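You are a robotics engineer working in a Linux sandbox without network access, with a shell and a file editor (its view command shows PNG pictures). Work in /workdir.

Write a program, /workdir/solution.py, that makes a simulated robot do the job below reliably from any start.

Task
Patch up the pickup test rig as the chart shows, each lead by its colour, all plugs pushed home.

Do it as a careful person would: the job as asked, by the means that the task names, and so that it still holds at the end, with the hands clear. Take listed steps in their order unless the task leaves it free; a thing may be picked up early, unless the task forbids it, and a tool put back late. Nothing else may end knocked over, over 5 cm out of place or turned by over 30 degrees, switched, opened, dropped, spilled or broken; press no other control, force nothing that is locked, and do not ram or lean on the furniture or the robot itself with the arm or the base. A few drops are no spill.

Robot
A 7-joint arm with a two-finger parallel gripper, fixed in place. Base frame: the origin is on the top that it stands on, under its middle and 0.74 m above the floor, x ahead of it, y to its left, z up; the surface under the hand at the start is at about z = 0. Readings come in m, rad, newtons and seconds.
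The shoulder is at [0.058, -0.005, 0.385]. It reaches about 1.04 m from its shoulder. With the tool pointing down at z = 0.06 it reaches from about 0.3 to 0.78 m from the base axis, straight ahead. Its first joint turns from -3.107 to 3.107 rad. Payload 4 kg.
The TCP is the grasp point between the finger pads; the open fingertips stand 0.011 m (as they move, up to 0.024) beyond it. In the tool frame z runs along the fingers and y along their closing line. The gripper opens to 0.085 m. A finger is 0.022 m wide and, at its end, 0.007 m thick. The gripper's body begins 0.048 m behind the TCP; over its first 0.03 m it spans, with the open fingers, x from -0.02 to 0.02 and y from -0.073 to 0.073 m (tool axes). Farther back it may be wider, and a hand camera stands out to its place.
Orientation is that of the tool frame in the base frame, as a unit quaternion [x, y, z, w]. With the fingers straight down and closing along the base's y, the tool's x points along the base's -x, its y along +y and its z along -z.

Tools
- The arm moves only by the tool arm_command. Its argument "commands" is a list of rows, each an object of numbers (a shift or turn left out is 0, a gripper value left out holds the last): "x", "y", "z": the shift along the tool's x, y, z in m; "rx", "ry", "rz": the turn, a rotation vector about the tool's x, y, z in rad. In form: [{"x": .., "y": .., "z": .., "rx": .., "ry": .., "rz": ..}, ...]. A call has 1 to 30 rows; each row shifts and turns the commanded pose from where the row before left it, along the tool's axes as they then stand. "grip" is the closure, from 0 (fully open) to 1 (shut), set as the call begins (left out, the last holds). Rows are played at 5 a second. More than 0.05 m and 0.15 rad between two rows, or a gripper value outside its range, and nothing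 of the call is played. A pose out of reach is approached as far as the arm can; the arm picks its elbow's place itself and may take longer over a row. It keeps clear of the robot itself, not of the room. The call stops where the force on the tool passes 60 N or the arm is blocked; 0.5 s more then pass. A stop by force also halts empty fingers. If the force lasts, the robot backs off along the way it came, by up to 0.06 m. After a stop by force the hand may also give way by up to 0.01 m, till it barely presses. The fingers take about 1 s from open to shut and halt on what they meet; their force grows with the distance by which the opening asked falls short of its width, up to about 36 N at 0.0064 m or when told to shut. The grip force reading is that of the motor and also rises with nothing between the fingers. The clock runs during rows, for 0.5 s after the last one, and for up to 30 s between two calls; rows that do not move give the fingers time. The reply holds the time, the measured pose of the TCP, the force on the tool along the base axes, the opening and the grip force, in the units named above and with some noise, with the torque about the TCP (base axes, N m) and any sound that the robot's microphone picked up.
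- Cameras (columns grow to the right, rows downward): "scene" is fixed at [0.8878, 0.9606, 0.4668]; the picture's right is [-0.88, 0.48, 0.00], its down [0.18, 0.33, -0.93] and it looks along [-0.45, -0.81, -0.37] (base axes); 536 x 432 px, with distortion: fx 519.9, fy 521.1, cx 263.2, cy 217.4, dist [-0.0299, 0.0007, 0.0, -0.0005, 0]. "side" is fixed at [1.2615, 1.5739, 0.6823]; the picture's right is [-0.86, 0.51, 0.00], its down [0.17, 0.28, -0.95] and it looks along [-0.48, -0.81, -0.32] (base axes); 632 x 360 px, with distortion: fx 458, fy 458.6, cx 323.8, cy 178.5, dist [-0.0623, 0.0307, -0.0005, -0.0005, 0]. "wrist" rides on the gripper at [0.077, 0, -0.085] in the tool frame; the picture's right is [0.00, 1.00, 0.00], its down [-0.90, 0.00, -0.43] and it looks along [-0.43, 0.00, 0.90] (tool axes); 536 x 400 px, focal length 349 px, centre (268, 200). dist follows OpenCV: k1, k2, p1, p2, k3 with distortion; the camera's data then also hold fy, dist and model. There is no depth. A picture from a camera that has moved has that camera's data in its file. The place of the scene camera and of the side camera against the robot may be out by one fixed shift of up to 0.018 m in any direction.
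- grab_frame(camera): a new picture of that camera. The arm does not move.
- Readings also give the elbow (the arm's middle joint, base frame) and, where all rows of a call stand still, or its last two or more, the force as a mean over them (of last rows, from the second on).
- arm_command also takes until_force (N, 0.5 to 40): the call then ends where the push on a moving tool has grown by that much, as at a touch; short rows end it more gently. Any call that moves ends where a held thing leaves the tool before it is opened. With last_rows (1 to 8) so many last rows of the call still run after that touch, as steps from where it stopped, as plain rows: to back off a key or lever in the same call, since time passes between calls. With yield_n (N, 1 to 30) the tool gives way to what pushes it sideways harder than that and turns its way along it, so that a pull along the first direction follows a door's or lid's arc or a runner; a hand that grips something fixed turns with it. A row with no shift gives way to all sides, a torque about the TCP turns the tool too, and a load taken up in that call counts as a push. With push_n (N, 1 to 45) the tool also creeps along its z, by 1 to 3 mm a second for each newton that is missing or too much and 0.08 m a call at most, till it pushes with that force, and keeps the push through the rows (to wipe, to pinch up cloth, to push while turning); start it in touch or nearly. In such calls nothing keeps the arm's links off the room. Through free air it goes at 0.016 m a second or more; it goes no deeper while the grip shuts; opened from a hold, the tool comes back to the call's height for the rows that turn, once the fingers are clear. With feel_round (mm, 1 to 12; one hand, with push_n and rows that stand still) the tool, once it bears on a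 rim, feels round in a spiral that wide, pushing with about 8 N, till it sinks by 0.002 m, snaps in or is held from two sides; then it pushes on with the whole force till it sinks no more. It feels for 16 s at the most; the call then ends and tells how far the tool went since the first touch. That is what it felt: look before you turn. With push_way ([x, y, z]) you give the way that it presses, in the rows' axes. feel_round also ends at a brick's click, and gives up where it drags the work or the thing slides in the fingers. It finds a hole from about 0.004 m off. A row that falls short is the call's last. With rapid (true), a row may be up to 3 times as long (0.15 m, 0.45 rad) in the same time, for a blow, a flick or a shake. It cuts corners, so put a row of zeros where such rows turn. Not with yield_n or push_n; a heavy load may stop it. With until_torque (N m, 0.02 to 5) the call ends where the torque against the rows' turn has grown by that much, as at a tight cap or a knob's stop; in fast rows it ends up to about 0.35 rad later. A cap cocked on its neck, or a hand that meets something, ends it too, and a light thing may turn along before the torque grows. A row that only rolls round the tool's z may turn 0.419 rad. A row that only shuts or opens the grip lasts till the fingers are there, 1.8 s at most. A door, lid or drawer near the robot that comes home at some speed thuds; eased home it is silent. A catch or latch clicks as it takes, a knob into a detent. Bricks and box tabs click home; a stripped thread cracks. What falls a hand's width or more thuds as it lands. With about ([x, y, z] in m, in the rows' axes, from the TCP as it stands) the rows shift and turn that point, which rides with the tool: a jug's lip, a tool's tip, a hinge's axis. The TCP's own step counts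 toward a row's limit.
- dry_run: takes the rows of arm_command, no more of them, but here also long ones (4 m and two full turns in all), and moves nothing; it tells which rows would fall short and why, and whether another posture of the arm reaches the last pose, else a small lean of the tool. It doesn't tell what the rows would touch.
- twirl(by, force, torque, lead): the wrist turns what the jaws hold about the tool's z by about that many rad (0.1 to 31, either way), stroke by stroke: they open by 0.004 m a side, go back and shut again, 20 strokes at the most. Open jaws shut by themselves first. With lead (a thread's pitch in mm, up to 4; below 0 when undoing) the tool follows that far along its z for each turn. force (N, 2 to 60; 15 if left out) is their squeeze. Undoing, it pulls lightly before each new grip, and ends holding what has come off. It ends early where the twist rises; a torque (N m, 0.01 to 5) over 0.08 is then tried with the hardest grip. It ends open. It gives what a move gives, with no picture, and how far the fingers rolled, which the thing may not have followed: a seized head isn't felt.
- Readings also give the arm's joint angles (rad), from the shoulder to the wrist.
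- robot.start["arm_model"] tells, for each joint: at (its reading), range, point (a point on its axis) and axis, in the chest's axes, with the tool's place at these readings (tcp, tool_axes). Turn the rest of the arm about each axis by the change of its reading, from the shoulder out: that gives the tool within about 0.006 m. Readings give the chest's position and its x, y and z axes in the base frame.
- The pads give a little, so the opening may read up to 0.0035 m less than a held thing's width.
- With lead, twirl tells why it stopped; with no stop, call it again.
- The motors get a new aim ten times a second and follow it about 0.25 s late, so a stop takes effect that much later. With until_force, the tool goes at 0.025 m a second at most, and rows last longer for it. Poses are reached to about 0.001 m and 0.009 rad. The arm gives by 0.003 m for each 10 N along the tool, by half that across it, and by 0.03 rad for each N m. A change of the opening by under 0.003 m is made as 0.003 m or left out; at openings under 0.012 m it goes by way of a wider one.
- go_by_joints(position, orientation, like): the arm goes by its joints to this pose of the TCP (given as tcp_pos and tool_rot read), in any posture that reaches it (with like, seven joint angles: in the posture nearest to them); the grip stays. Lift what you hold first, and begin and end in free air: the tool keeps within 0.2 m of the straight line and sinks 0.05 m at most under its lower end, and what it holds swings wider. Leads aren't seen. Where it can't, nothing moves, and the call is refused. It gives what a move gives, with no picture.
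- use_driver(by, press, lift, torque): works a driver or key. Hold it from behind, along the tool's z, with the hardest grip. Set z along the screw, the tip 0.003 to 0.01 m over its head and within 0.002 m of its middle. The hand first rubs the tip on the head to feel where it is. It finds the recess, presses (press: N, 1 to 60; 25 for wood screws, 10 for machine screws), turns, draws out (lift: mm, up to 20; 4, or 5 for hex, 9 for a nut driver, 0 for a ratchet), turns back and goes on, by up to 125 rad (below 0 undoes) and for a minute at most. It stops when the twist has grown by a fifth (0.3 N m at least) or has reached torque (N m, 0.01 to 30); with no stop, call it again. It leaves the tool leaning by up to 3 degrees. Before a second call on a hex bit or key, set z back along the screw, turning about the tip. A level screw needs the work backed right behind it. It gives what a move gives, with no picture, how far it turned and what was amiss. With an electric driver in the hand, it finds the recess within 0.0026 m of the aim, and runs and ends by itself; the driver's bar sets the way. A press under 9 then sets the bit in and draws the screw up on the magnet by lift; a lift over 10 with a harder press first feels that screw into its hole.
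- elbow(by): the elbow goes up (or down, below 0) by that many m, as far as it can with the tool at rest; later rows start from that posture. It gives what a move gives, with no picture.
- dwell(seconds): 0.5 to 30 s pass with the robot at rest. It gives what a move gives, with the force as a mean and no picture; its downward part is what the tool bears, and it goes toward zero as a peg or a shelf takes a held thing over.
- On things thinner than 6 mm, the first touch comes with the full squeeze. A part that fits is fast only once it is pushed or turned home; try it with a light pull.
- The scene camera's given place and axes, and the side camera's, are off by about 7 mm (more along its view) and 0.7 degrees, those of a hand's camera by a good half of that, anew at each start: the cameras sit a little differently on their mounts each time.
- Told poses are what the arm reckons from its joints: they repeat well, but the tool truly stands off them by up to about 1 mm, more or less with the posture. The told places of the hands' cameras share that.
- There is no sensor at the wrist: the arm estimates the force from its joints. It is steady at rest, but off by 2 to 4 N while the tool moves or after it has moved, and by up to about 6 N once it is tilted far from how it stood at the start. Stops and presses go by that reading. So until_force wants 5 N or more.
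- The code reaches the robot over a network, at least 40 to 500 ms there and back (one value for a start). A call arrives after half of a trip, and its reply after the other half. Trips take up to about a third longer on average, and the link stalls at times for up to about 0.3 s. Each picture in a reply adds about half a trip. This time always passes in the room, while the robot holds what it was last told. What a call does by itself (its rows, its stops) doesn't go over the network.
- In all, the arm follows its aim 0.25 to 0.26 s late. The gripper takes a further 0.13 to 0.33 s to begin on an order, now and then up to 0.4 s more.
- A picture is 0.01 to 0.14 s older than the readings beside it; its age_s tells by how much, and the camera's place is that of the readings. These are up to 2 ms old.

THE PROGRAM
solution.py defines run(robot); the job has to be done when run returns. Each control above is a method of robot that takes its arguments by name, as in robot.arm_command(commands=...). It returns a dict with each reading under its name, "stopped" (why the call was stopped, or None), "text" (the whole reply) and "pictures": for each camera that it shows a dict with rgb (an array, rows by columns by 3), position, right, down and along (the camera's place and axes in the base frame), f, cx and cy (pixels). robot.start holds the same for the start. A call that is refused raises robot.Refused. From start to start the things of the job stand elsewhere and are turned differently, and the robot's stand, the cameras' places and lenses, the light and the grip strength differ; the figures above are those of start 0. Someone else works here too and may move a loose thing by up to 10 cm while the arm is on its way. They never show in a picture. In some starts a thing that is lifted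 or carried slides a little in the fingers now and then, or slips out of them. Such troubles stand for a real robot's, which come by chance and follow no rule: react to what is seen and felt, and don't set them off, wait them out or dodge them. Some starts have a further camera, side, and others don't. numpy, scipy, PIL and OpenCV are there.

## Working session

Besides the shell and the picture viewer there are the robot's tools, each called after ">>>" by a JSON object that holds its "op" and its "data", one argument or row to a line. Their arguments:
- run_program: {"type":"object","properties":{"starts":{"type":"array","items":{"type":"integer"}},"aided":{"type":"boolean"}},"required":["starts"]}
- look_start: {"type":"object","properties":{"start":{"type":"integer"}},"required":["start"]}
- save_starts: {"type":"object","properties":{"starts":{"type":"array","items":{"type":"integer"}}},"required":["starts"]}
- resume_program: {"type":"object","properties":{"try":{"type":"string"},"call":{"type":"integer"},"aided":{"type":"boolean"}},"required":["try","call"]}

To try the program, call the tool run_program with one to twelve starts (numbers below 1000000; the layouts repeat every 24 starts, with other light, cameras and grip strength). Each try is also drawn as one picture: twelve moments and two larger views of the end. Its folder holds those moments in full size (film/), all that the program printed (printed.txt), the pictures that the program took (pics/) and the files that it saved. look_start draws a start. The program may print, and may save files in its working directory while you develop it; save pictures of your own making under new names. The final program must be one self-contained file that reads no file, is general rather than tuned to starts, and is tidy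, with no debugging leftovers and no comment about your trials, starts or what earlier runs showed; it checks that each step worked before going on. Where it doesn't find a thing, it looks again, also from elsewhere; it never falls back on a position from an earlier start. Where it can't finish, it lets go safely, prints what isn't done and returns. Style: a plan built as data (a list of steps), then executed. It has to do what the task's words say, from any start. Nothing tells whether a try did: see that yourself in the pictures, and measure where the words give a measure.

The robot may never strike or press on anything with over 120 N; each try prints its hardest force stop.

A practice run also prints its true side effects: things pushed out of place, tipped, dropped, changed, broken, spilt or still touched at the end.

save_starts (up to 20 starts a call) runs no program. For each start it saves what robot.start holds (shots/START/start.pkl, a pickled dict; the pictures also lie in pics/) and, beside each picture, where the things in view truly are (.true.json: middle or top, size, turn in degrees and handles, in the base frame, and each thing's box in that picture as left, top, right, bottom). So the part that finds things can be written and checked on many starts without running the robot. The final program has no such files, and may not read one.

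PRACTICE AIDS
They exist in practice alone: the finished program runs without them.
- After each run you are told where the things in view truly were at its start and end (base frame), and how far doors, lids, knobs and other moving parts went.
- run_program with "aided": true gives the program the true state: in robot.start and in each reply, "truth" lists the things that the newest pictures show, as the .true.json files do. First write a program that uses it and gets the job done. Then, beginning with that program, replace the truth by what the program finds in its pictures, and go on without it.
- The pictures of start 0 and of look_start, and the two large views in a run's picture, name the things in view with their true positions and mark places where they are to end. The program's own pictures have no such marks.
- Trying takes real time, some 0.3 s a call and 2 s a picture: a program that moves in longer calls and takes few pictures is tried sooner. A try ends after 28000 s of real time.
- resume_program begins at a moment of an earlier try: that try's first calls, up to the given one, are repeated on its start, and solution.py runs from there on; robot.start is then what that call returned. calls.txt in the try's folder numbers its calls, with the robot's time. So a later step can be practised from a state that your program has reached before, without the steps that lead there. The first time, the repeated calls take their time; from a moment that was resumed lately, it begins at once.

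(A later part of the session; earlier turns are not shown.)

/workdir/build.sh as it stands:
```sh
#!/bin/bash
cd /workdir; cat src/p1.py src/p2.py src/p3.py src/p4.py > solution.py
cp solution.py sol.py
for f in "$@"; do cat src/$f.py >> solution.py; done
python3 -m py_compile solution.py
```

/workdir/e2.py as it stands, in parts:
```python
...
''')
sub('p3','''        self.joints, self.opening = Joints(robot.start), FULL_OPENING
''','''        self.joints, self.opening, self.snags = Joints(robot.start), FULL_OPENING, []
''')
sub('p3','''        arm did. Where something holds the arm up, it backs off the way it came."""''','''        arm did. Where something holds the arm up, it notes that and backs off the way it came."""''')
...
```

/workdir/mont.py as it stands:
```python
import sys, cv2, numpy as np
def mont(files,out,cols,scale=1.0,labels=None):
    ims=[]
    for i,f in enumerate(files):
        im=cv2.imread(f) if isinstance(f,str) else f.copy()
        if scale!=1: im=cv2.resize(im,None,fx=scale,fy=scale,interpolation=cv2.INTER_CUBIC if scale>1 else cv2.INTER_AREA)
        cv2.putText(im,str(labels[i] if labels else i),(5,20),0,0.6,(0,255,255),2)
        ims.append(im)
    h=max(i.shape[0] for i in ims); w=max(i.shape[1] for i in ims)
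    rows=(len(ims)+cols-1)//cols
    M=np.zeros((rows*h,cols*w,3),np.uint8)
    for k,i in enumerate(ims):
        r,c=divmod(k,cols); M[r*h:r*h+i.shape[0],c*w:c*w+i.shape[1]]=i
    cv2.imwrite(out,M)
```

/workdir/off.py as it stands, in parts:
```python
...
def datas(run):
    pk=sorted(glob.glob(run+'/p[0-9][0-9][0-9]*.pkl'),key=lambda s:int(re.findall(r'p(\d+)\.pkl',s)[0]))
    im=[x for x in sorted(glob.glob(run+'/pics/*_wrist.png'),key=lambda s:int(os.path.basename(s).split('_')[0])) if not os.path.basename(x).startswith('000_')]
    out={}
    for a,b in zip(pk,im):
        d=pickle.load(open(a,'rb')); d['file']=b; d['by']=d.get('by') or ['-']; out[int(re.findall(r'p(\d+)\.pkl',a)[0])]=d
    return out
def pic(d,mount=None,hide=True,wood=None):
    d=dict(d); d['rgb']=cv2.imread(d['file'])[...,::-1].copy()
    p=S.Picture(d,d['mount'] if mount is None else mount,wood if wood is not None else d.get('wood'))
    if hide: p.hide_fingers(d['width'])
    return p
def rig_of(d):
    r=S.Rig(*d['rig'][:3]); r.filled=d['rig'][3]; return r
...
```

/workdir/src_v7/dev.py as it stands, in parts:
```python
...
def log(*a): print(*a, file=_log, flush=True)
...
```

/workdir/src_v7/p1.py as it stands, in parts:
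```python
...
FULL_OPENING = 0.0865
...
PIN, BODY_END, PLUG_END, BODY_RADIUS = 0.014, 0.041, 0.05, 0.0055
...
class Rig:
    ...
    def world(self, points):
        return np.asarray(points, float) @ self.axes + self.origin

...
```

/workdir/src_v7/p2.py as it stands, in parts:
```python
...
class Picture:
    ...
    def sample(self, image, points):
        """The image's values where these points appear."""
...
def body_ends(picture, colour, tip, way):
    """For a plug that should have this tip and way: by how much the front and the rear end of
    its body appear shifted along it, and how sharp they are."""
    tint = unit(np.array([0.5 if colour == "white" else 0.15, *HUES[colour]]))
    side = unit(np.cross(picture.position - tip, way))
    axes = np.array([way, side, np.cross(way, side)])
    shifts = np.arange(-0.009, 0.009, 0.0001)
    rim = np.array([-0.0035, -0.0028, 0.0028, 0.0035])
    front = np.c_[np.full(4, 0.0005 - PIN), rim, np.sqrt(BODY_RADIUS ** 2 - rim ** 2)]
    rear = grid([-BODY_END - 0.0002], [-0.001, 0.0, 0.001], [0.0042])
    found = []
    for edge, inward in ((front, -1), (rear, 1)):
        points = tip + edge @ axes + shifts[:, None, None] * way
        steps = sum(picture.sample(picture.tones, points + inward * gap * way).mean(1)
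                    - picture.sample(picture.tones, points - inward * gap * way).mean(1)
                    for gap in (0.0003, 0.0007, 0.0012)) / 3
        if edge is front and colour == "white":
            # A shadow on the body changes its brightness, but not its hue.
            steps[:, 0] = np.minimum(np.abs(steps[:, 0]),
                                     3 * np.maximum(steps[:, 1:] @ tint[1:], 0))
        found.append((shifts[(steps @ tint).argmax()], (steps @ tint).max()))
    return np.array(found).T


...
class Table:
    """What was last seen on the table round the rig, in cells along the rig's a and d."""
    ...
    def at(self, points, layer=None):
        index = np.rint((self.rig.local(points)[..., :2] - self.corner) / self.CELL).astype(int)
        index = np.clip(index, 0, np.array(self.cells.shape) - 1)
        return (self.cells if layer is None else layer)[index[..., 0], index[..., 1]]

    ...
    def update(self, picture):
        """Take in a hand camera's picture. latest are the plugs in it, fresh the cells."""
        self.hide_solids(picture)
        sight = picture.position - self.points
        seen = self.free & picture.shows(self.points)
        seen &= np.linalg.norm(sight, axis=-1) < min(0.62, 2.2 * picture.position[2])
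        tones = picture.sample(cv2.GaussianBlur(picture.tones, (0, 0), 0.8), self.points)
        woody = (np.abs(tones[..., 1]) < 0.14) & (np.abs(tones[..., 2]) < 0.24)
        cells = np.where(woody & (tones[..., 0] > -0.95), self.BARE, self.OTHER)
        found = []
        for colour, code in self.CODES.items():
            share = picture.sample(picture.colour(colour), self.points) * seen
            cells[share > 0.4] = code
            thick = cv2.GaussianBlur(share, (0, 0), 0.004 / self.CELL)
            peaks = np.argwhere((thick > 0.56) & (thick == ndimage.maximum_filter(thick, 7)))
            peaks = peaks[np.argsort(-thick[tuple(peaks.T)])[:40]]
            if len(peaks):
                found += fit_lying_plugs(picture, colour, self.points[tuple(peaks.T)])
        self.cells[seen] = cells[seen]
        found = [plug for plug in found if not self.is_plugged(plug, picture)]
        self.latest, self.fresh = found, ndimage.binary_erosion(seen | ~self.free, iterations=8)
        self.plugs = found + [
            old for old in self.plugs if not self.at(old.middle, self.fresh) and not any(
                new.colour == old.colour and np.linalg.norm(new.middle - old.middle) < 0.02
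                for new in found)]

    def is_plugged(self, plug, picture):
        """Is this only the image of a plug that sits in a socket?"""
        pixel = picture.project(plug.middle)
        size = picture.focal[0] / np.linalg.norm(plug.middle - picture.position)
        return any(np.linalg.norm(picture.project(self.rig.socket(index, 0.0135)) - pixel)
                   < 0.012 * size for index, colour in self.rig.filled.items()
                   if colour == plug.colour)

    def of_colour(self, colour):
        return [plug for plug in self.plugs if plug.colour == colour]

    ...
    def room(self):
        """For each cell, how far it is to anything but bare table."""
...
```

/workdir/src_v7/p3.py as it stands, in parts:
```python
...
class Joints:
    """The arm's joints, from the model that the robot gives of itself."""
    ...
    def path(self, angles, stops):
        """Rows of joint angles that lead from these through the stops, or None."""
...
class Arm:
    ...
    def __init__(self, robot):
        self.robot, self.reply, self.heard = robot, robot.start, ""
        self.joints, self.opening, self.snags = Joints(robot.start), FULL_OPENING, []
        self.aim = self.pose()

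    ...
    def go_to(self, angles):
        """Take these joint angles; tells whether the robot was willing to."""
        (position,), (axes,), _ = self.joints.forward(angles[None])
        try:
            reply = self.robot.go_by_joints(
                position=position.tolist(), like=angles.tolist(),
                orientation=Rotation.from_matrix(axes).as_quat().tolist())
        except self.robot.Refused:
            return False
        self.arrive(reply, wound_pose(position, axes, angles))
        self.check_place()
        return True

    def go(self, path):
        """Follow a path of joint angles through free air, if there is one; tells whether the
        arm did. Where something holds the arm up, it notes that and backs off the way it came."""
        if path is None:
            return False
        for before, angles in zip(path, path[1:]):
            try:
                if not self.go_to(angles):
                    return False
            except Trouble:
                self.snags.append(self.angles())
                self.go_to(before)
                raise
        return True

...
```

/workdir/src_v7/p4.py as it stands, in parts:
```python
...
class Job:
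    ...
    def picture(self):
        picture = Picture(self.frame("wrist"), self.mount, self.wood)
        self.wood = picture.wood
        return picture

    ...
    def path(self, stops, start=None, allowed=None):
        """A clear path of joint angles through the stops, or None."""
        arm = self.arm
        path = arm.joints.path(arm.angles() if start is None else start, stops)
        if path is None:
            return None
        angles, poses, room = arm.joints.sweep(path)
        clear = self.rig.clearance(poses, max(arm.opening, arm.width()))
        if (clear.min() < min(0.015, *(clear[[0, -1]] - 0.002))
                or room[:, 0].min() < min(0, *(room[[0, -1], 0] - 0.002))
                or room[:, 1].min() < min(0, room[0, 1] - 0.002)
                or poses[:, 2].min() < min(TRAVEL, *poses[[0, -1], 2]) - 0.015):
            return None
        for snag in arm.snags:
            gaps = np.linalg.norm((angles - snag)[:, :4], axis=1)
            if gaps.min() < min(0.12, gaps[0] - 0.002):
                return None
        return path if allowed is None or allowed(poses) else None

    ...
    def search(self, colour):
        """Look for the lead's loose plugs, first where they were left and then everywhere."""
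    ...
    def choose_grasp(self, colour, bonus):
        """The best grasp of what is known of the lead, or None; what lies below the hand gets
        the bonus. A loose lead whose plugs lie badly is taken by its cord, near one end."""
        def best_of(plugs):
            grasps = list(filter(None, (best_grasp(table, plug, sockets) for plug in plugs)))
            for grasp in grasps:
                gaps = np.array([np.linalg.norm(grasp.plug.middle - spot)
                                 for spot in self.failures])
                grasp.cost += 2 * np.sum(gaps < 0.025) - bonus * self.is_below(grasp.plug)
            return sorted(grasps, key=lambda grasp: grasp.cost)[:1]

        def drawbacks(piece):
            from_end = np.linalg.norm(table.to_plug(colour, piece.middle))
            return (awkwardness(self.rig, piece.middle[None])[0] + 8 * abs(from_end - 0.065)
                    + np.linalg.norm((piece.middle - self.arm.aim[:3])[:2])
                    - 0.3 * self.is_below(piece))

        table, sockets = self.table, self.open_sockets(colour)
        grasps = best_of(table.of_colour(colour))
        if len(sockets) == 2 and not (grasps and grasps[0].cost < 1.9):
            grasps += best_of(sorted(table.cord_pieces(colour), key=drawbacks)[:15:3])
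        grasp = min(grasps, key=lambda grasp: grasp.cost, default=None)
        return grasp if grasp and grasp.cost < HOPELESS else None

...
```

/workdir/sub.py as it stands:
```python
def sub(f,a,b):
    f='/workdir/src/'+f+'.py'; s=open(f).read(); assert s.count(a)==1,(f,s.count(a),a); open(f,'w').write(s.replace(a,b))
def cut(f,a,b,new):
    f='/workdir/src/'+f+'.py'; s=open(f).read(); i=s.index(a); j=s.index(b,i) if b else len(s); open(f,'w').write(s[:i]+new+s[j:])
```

View /workdir/tmp/m.png

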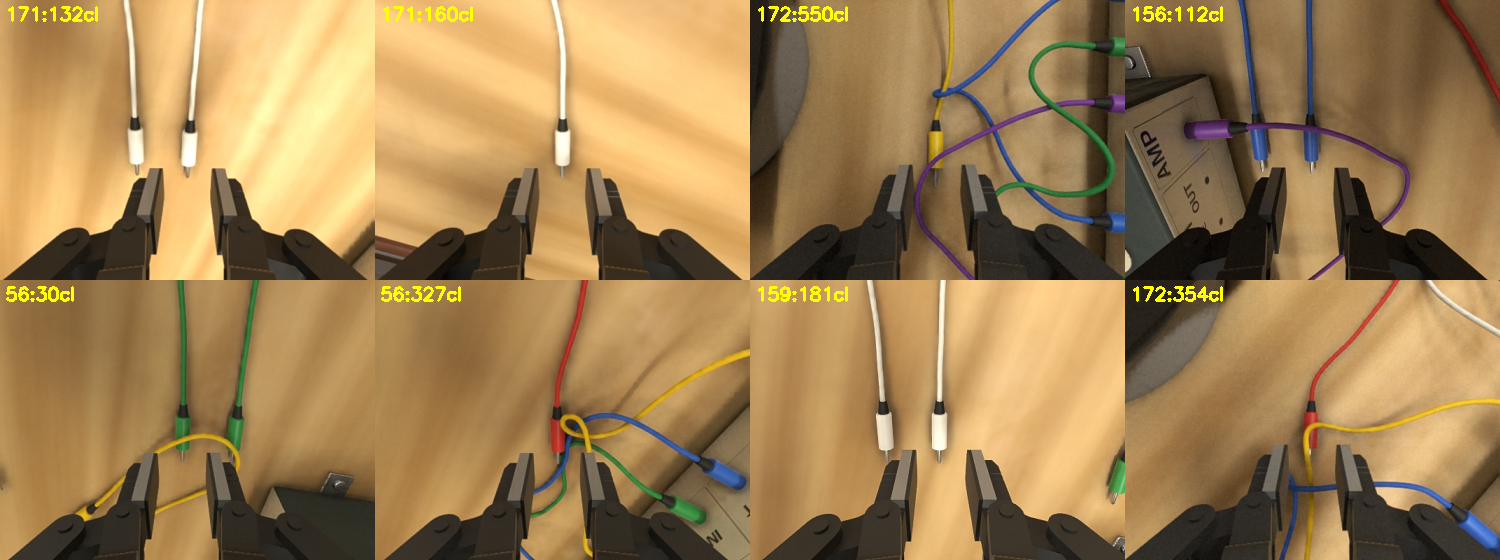

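```bash
cd /workdir && sed -n '1,/^def rig_model\|^def find_rig/p' src/p2.py | head -175; grep -n "def plug_shares" -A32 src/p2.py
```

```text
# ---------------------------------------------------------------- pictures

# Colours as (log red/green, log green/blue), counted from the colour of the table's wood.
HUES = {"white": (-0.18, -0.31), "red": (0.83, -0.21), "yellow": (0.0, 0.72),
        "blue": (-0.58, -0.89), "green": (-0.73, 0.15), "purple": (0.32, -1.04)}
WOOD = np.array([5.0, 0.22, 0.38])


def ramp(value, low, high):
    return np.clip((value - low) / (high - low), 0, 1)


def tones_of(rgb):
    """Log brightness and the two log colour ratios."""
    c = np.log(rgb.astype(np.float32) + 12)
    return np.stack([c.mean(-1), c[..., 0] - c[..., 1], c[..., 1] - c[..., 2]], -1)


def wood_tone(tones):
    """The tone of the lit table among these, or None if too little of it is there."""
    light, red, yellow = tones.T
    tones = tones[(red < 1.2 * yellow) & (red > 0.25 * yellow) & (red + yellow > 0.3)
                  & (light > 4.0)]
    if len(tones) < 60:
        return None
    low, high = np.percentile(tones[:, 0], [40, 90])
    tones = tones[(tones[:, 0] >= low) & (tones[:, 0] <= high)]
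    warmth = tones[:, 1] + tones[:, 2]
    return np.median(tones[warmth > 0.75 * np.percentile(warmth, 90)], 0)


class Picture:
    """One picture. mount is the camera's error (shift and turn in its own axes), wood the
    table's tone in the same camera's picture before."""

    def __init__(self, data, mount=None, wood=None):
        self.rgb = np.asarray(data["rgb"])
        self.size = np.array(self.rgb.shape[1::-1])
        self.focal = np.array([data["f"], data.get("fy", data["f"])])
        self.centre = np.array([data["cx"], data["cy"]]) - 0.5
        self.dist = np.asarray(data.get("dist", np.zeros(5)), float)
        self.told = (np.asarray(data["position"], float),
                     np.array([data["right"], data["down"], data["along"]], float).T)
        self.set_mount(np.zeros(6) if mount is None else mount)
        self.hidden = np.zeros(self.rgb.shape[:2], np.uint8)
        tones = tones_of(self.rgb)
        table = grid(np.arange(-0.2, 0.9, 0.01), np.arange(-0.7, 0.8, 0.01), [0.0])
        radius = np.hypot(table[:, 0], table[:, 1])
        table = table[(radius > 0.2) & (radius < (0.65 if wood is None else 0.95))]
        samples = self.sample(tones, table[self.shows(table)])
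        if wood is not None and self.position[2] < 0.35:
            samples = samples[(np.abs(samples - wood)[:, 1:] < (0.08, 0.12)).all(1)]
        self.wood = next(tone for tone in (wood_tone(samples), wood, WOOD) if tone is not None)
        self.tones = (tones - self.wood).astype(np.float32)
        self.maps = {}

    def set_mount(self, mount):
        self.position = self.told[0] + self.told[1] @ mount[:3]
        self.axes = self.told[1] @ turn(*mount[3:])

    def tool(self):
        """The tool's position and axes when a hand camera's picture was taken."""
        axes = self.told[1] @ CAMERA_AXES.T
        return self.told[0] - axes @ CAMERA_AT, axes

    def project(self, points):
        seen = (points - self.position) @ self.axes
        flat = seen[..., :2] / np.maximum(seen[..., 2:], 1e-4)
        r2 = np.minimum((flat ** 2).sum(-1, keepdims=True), 1.5)
        return flat * (1 + r2 * (self.dist[0] + r2 * self.dist[1])) * self.focal + self.centre

    def sample(self, image, points):
        """The image's values where these points appear."""
        pixels = np.clip(self.project(points), -1, self.size).astype(np.float32).reshape(-1, 2)
        count = len(pixels)
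        pixels = np.pad(pixels, ((0, 1024 - count % 1024), (0, 0))).reshape(-1, 1024, 2)
        values = cv2.remap(image, pixels, None, cv2.INTER_LINEAR, borderMode=cv2.BORDER_REPLICATE)
        return values.reshape(-1, *image.shape[2:])[:count].reshape(
            points.shape[:-1] + image.shape[2:])

    def shows(self, points):
        pixels = self.project(points)
        inside = ((pixels >= 1) & (pixels <= self.size - 2)).all(-1)
        return inside & (self.sample(self.hidden, points) == 0)

    def cover(self, points, margin=3):
        """The part of the picture that a convex solid with these points covers."""
        mask = np.zeros_like(self.hidden)
        points = points[(points - self.position) @ self.axes[:, 2] > 0.015]
        if len(points) > 2:
            hull = cv2.convexHull(np.clip(self.project(points), -9000, 9000).astype(np.int32))
            cv2.fillConvexPoly(mask, hull, 255)
        return cv2.dilate(mask, np.ones((2 * margin + 1,) * 2, np.uint8))

    def hide_fingers(self, opening):
        position, axes = self.tool()
        finger = finger_points(opening)
        for side, (low, high) in itertools.product((1, -1), ((-0.02, 0.03), (-0.07, -0.012))):
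            part = finger[(finger[:, 2] > low) & (finger[:, 2] < high)] * [1, side, 1]
            if high < 0:
                part[:, 1] = side * np.maximum(np.abs(part[:, 1]), opening / 2 * 0.6)
            self.hidden |= self.cover(part @ axes.T + position, margin=10)

    def colour(self, name):
        """How much each pixel looks like a lead's colour, "black" or "slate", from 0 to 1."""
        if name not in self.maps:
            light, hue = self.tones[..., 0], self.tones[..., 1:]
            if name == "slate":
                share = (ramp(-hue.sum(-1), 0.22, 0.42) * ramp(-light, 0.0, 0.2)
                         * ramp(light, -1.4, -1.0))
            elif name == "black":
                vivid = np.max([self.colour(c) for c in HUES if c != "white"], 0)
                share = ramp(-light, 0.35, 0.85) * (1 - vivid)
            else:
                size = np.hypot(*HUES[name])
                way = np.array(HUES[name]) / size
                along, across = hue @ way, np.abs(hue @ [-way[1], way[0]])
                if name == "white":
                    share = ramp(along, 0.14, 0.27) * ramp(-across, -0.15, -0.08)
                    share *= ramp(light, -0.4, -0.1) * ramp(-along, -0.65, -0.5)
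                else:
                    share = ramp(along, 0.18 + 0.12 * size, 0.18 + 0.4 * size)
                    share *= ramp(0.45 * along - across, -0.05, 0.05)
            self.maps[name] = share.astype(np.float32)
        return self.maps[name]


# ---------------------------------------------------------------- the rig

def rig_looks():
    """Points on and round the rig, the way they face, and a weight: above 0 where the rig's
    slate colour should be, below 0 where it should not."""
    span, top, up = np.linspace, [RIG_HEIGHT], (0, 0, 1)
    parts = [(grid(span(-0.215, 0.215, 14), [-0.004], top), up, 1),
             (grid(span(-0.11, 0.215, 10), [-0.102], top), up, 1),
             (grid([0.19, 0.216], span(-0.09, -0.02, 4), top), up, 1),
             (grid([-0.11, -0.037, 0.037, 0.108], [-0.035, -0.06], top), up, 1),
             (grid([-0.148], span(-0.08, -0.035, 4), [0.1]), up, 1),
             (grid([-0.0736, 0.0, 0.0736], [-0.05], [0.09, 0.097]), up, -2),
             (grid([0.138, 0.15], [-0.045], top), up, -2),
             (grid([-0.21, -0.19], span(-0.08, -0.035, 3), [0.1]), up, -1.5),
             (grid(span(-0.21, 0.21, 12), [0], [0.02, 0.075]), (0, 1, 0), -0.5),
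             (grid(span(-0.21, 0.21, 12), [0.005], top), (0, 1, 2), -1),
             (grid(span(-0.1, 0.21, 8), [-0.113], top), (0, 1, 2), -1),
             (grid([-0.227], span(-0.1, -0.01, 4), top), (1, 0, 0.5), -1.5),
             (grid([0.227], span(-0.1, -0.01, 4), top), (-1, 0, 0.5), -1.5),
             (grid([-0.22], [-0.02, -0.09], [0.02, 0.06]), (-1, 0, 0), 1),
             (grid([0.22], [-0.02, -0.09], [0.02, 0.06]), (1, 0, 0), 1),
             (grid([-0.25], span(-0.1, 0, 4), [0]), (-1, 0, 0), -1),
             (grid([0.25], span(-0.1, 0, 4), [0]), (1, 0, 0), -1)]
    return np.array([(*point, *way, weight) for points, way, weight in parts for point in points])


def rig_match(picture, places):
    """How well the picture agrees with the rig standing at each place (x, y, yaw), up to 1."""
    looks, axes = rig_looks(), rig_axes(places[:, 2])
    points = looks[:, :3] @ axes + (places * [1, 1, 0])[:, None]
    sight = unit(picture.position - points)
    counted = looks[:, 6] * ((sight * (looks[:, 3:6] @ axes)).sum(-1) > 0.1) * picture.shows(points)
    slate = picture.sample(picture.colour("slate"), points)
    dark, light = np.maximum(counted, 0), np.maximum(-counted, 0)
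    return ((slate * dark).sum(1) / (dark.sum(1) + 8)
            - ((slate * light).sum(1) + 4) / (light.sum(1) + 8))


def climb(score, starts, steps):
    """Improve each start on ever finer grids; returns the places and their scores."""
    places = np.atleast_2d(starts)
    offsets = grid(*[np.arange(-2, 3)] * places.shape[1])
    offsets = offsets[np.argsort(np.abs(offsets).sum(1), kind="stable")]
    for step in steps:
        tried = places[:, None] + offsets * step
        scores = score(tried.reshape(-1, places.shape[1])).reshape(len(places), -1)
354:def plug_shares(picture, colour, tips, ways):
355-    """For plugs with these tips and ways: the colour on, beside and ahead of the body, and
356-    the black of the boot. Each is a share from 0 to 1."""
357-    sight = picture.position - (tips - 0.028 * ways)
358-    ahead = (sight * ways).sum(-1, keepdims=True)
359-    front = sight - ahead * ways
360-    front /= np.linalg.norm(front, axis=-1, keepdims=True)
361-    shares = []
362-    for part, (points, name) in enumerate(zip(plug_looks(), (colour, colour, colour, "black"))):
363-        up = np.where(ahead > 0, -front, front) if part == 2 else front
364-        axes = np.stack([ways, np.cross(front, ways), up], 1)
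365-        shares.append(picture.sample(picture.colour(name), points @ axes + tips[:, None]).mean(1))
366-    return np.array(shares)
367-
368-
369-def plug_score(shares):
370-    return np.array([1.0, -0.35, -0.3, 0.6]) @ shares
371-
372-
373-class Plug:
374-    """A plug: its colour, its pin's tip, and the way that it points. A piece of cord that is
375-    to be gripped counts as a thin plug."""
376-
377-    def __init__(self, colour, tip, way, radius=BODY_RADIUS):
378-        self.colour, self.tip, self.way, self.radius = colour, tip, way, radius
379-        self.middle = tip - way * (PIN + BODY_END) / 2
380-
381-
382-def fit_lying_plugs(picture, colour, middles):
383-    """The plugs of this colour that lie on the table near these middles."""
384-    def lines(places):
385-        ways = np.c_[np.cos(places[:, 2]), np.sin(places[:, 2]), np.zeros(len(places))]
386-        return places * [1, 1, 0] + UP * BODY_RADIUS + ways * (PIN + BODY_END) / 2, ways
```

```bash
cd /workdir && grep -c "> unplug" runs/0[12]*/log.txt | grep -v ":0"; echo; grep -c "> drag_out" runs/0[12]*/log.txt | grep -v ":0"; echo; grep -l "CORD" runs/02*/log.txt; echo; grep -h "force on the tool passed" runs/02[1-9]*/log.txt | grep '#' | wc -l; grep "force on the tool passed" runs/02[1-9]*/log.txt | grep '#' | sed -E 's/(runs\/[^\/]*)\/log.txt: *(#[0-9]+).*limit at ([0-9]+) N.*/\1 \2 \3 N/'
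```

```text
runs/014_start28/log.txt:60
runs/014_start32/log.txt:1
runs/014_start33/log.txt:22
runs/017_start48/log.txt:1
runs/017_start62/log.txt:1
runs/019_start18/log.txt:1
runs/020_start18/log.txt:1
runs/021_start56/log.txt:1
runs/022_start139/log.txt:1
runs/025_start148/log.txt:1
runs/025_start163/log.txt:1

runs/018_start42/log.txt:1
runs/021_start114/log.txt:1
runs/021_start53/log.txt:1
runs/021_start59/log.txt:1
runs/022_start140/log.txt:1
runs/025_start147/log.txt:1
runs/025_start149/log.txt:1
runs/025_start162/log.txt:1
runs/026_start162/log.txt:1
runs/026_start173/log.txt:2
runs/026_start186/log.txt:1
runs/026_start187/log.txt:1

runs/021_start54/log.txt
runs/021_start56/log.txt
runs/022_start127/log.txt
runs/022_start133/log.txt
runs/022_start134/log.txt
runs/022_start139/log.txt
runs/022_start140/log.txt
runs/025_start147/log.txt
runs/025_start148/log.txt
runs/025_start151/log.txt
runs/025_start154/log.txt
runs/025_start157/log.txt
runs/025_start163/log.txt
runs/026_start181/log.txt
runs/026_start187/log.txt

1
runs/026_start172 #360 68 N
```

```bash
cd /workdir && cat > e8.py <<'EOF'
from sub import *
sub('p2','''        self.middle = tip - way * (PIN + BODY_END) / 2
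''','''        self.middle, self.covered = tip - way * (PIN + BODY_END) / 2, False
''')
sub('p2','''        found = []
        for colour, code in self.CODES.items():
            share = picture.sample(picture.colour(colour), self.points) * seen
            cells[share > 0.4] = code
''','''        found, most = [], 0.4
        for colour, code in self.CODES.items():
            share = picture.sample(picture.colour(colour), self.points) * seen
            cells[share > most] = code
            most = np.maximum(most, share)
''')
sub('p2','''        found = [plug for plug in found if not self.is_plugged(plug, picture)]
''','''        found = [plug for plug in found if not self.is_plugged(plug, picture)]
        for plug in found:
            plug.covered = self.is_covered(plug, picture)
''')
sub('p2','''    def of_colour(self, colour):
''','''    def is_covered(self, plug, picture):
        """Does the picture show from close by that another lead's cord runs over the plug?"""
        spine = plug.tip - np.outer(np.arange(PIN, BODY_END + 0.004, 0.001), plug.way)
        cells = self.at(spine)
        return (np.linalg.norm(plug.middle - picture.position) < 0.22
                and np.sum((cells > self.OTHER) & (cells != self.CODES[plug.colour])) > 2)

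    def of_colour(self, colour):
''')
sub('p4','''        the bonus. A loose lead whose plugs lie badly is taken by its cord, near one end."""''','''        the bonus. A loose lead whose plugs lie badly is taken by its cord, near one end."""''')
sub('p4','''        grasps = best_of(table.of_colour(colour))
''','''        grasps = best_of(plug for plug in table.of_colour(colour) if not plug.covered)
''')
EOF
python3 e8.py && ./build.sh dev && cat > t48.py <<'EOF'
from off import *
from multiprocessing import Pool
def one(run):
    out=[]
    if not os.path.exists(run+'/log.txt'): return out
    D=datas(run); L=open(run+'/log.txt').read().split('\n'); last=None; t=None
    for i,l in enumerate(L):
        m=re.search(r'#(\d+) picture',l)
        if m: last=int(m.group(1))
        m=re.search(r'> take \(G\((\w+) at (\[.*?\]) yaw (\S+)',l)
        if m and last in D and 'CORD' not in l:
            d=D[last]; rig=rig_of(d); p=pic(d); col=m.group(1); mid=rig.world(eval(m.group(2)))
            if t is None: t=S.Table(rig)
            t.rig.filled=rig.filled; t.update(p)
            for g in t.latest:
                if g.colour==col and np.linalg.norm(g.middle-mid)<0.005:
                    c=t.at(g.tip - np.outer(np.arange(S.PIN, S.BODY_END + 0.004, 0.001), g.way))
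                    n=int(((c>2)&(c!=t.CODES[col])).sum())
                    out.append((os.path.basename(run),last,col,n,bool(g.covered),round(float(np.linalg.norm(g.middle-p.position)),3)))
    return out
if __name__=='__main__':
    with Pool(2) as P: R=sum(P.map(one,sorted(glob.glob('runs/02[1-9]*'))),[])
    print(len(R), max(r[5] for r in R))
    for r in sorted(R,key=lambda r:-r[3])[:16]: print(r)
EOF
time python3 t48.py
```

```text
632 0.195
('025_start156', 112, 'blue', 6, True, 0.184)
('021_start56', 30, 'green', 5, True, 0.186)
('026_start172', 354, 'red', 5, True, 0.186)
('026_start172', 550, 'yellow', 5, True, 0.186)
('021_start114', 414, 'green', 3, True, 0.181)
('025_start156', 180, 'green', 3, True, 0.184)
('021_start114', 142, 'yellow', 2, False, 0.182)
('021_start49', 30, 'green', 2, False, 0.186)
('021_start51', 137, 'red', 2, False, 0.18)
('021_start56', 431, 'purple', 2, False, 0.188)
('021_start58', 110, 'yellow', 2, False, 0.186)
('021_start58', 231, 'purple', 2, False, 0.182)
('021_start76', 135, 'blue', 2, False, 0.177)
('025_start156', 33, 'purple', 2, False, 0.181)
('025_start157', 139, 'yellow', 2, False, 0.182)
('026_start147', 113, 'yellow', 2, False, 0.183)
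real	1m56.055s
user	3m35.691s
sys	0m5.399s
```

```bash
cd /workdir && cat > e9.py <<'EOF'
from sub import *
sub('p2','''(cells != self.CODES[plug.colour])) > 2)''','''(cells != self.CODES[plug.colour])) > 3)''')
sub('p4','''                or room[:, 0].min() < min(0, *(room[[0, -1], 0] - 0.002))
                or room[:, 1].min() < min(0, room[0, 1] - 0.002)
''','''                or np.any(room.min(0) < np.minimum(0, room[0] - 0.002))
''')
sub('p4','''        if path is None:
            return None
        angles, poses, room''','''        if path is None or arm.refusals.count(tuple(path[-1])) > 1:
            return None
        angles, poses, room''')
sub('p3','''        self.joints, self.opening, self.snags = Joints(robot.start), FULL_OPENING, []
''','''        self.joints, self.opening = Joints(robot.start), FULL_OPENING
        self.snags, self.refusals = [], []
''')
sub('p3','''        except self.robot.Refused:
            return False
''','''        except self.robot.Refused:
            self.refusals.append(tuple(angles))
            return False
''')
EOF
python3 e9.py && ./build.sh dev && python3 mc.py 30 | tail -5; python3 - <<'EOF'
import numpy as np
a=np.random.rand(7); b=np.random.rand(7)
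print(all((np.linspace(np.random.rand(7),b,k)[-1]==b).all() for k in (2,3,4) for _ in range(100)))
EOF
```

```text
Counter({'ok': 359, 'nograsp': 1})
shift, calls, behind [0.048 8.306 0.003] [ 0.25 15.    1.  ] time 0.3
True
```

```bash
cd /workdir && cp -r src src_v8
```

```text
(no output)
```

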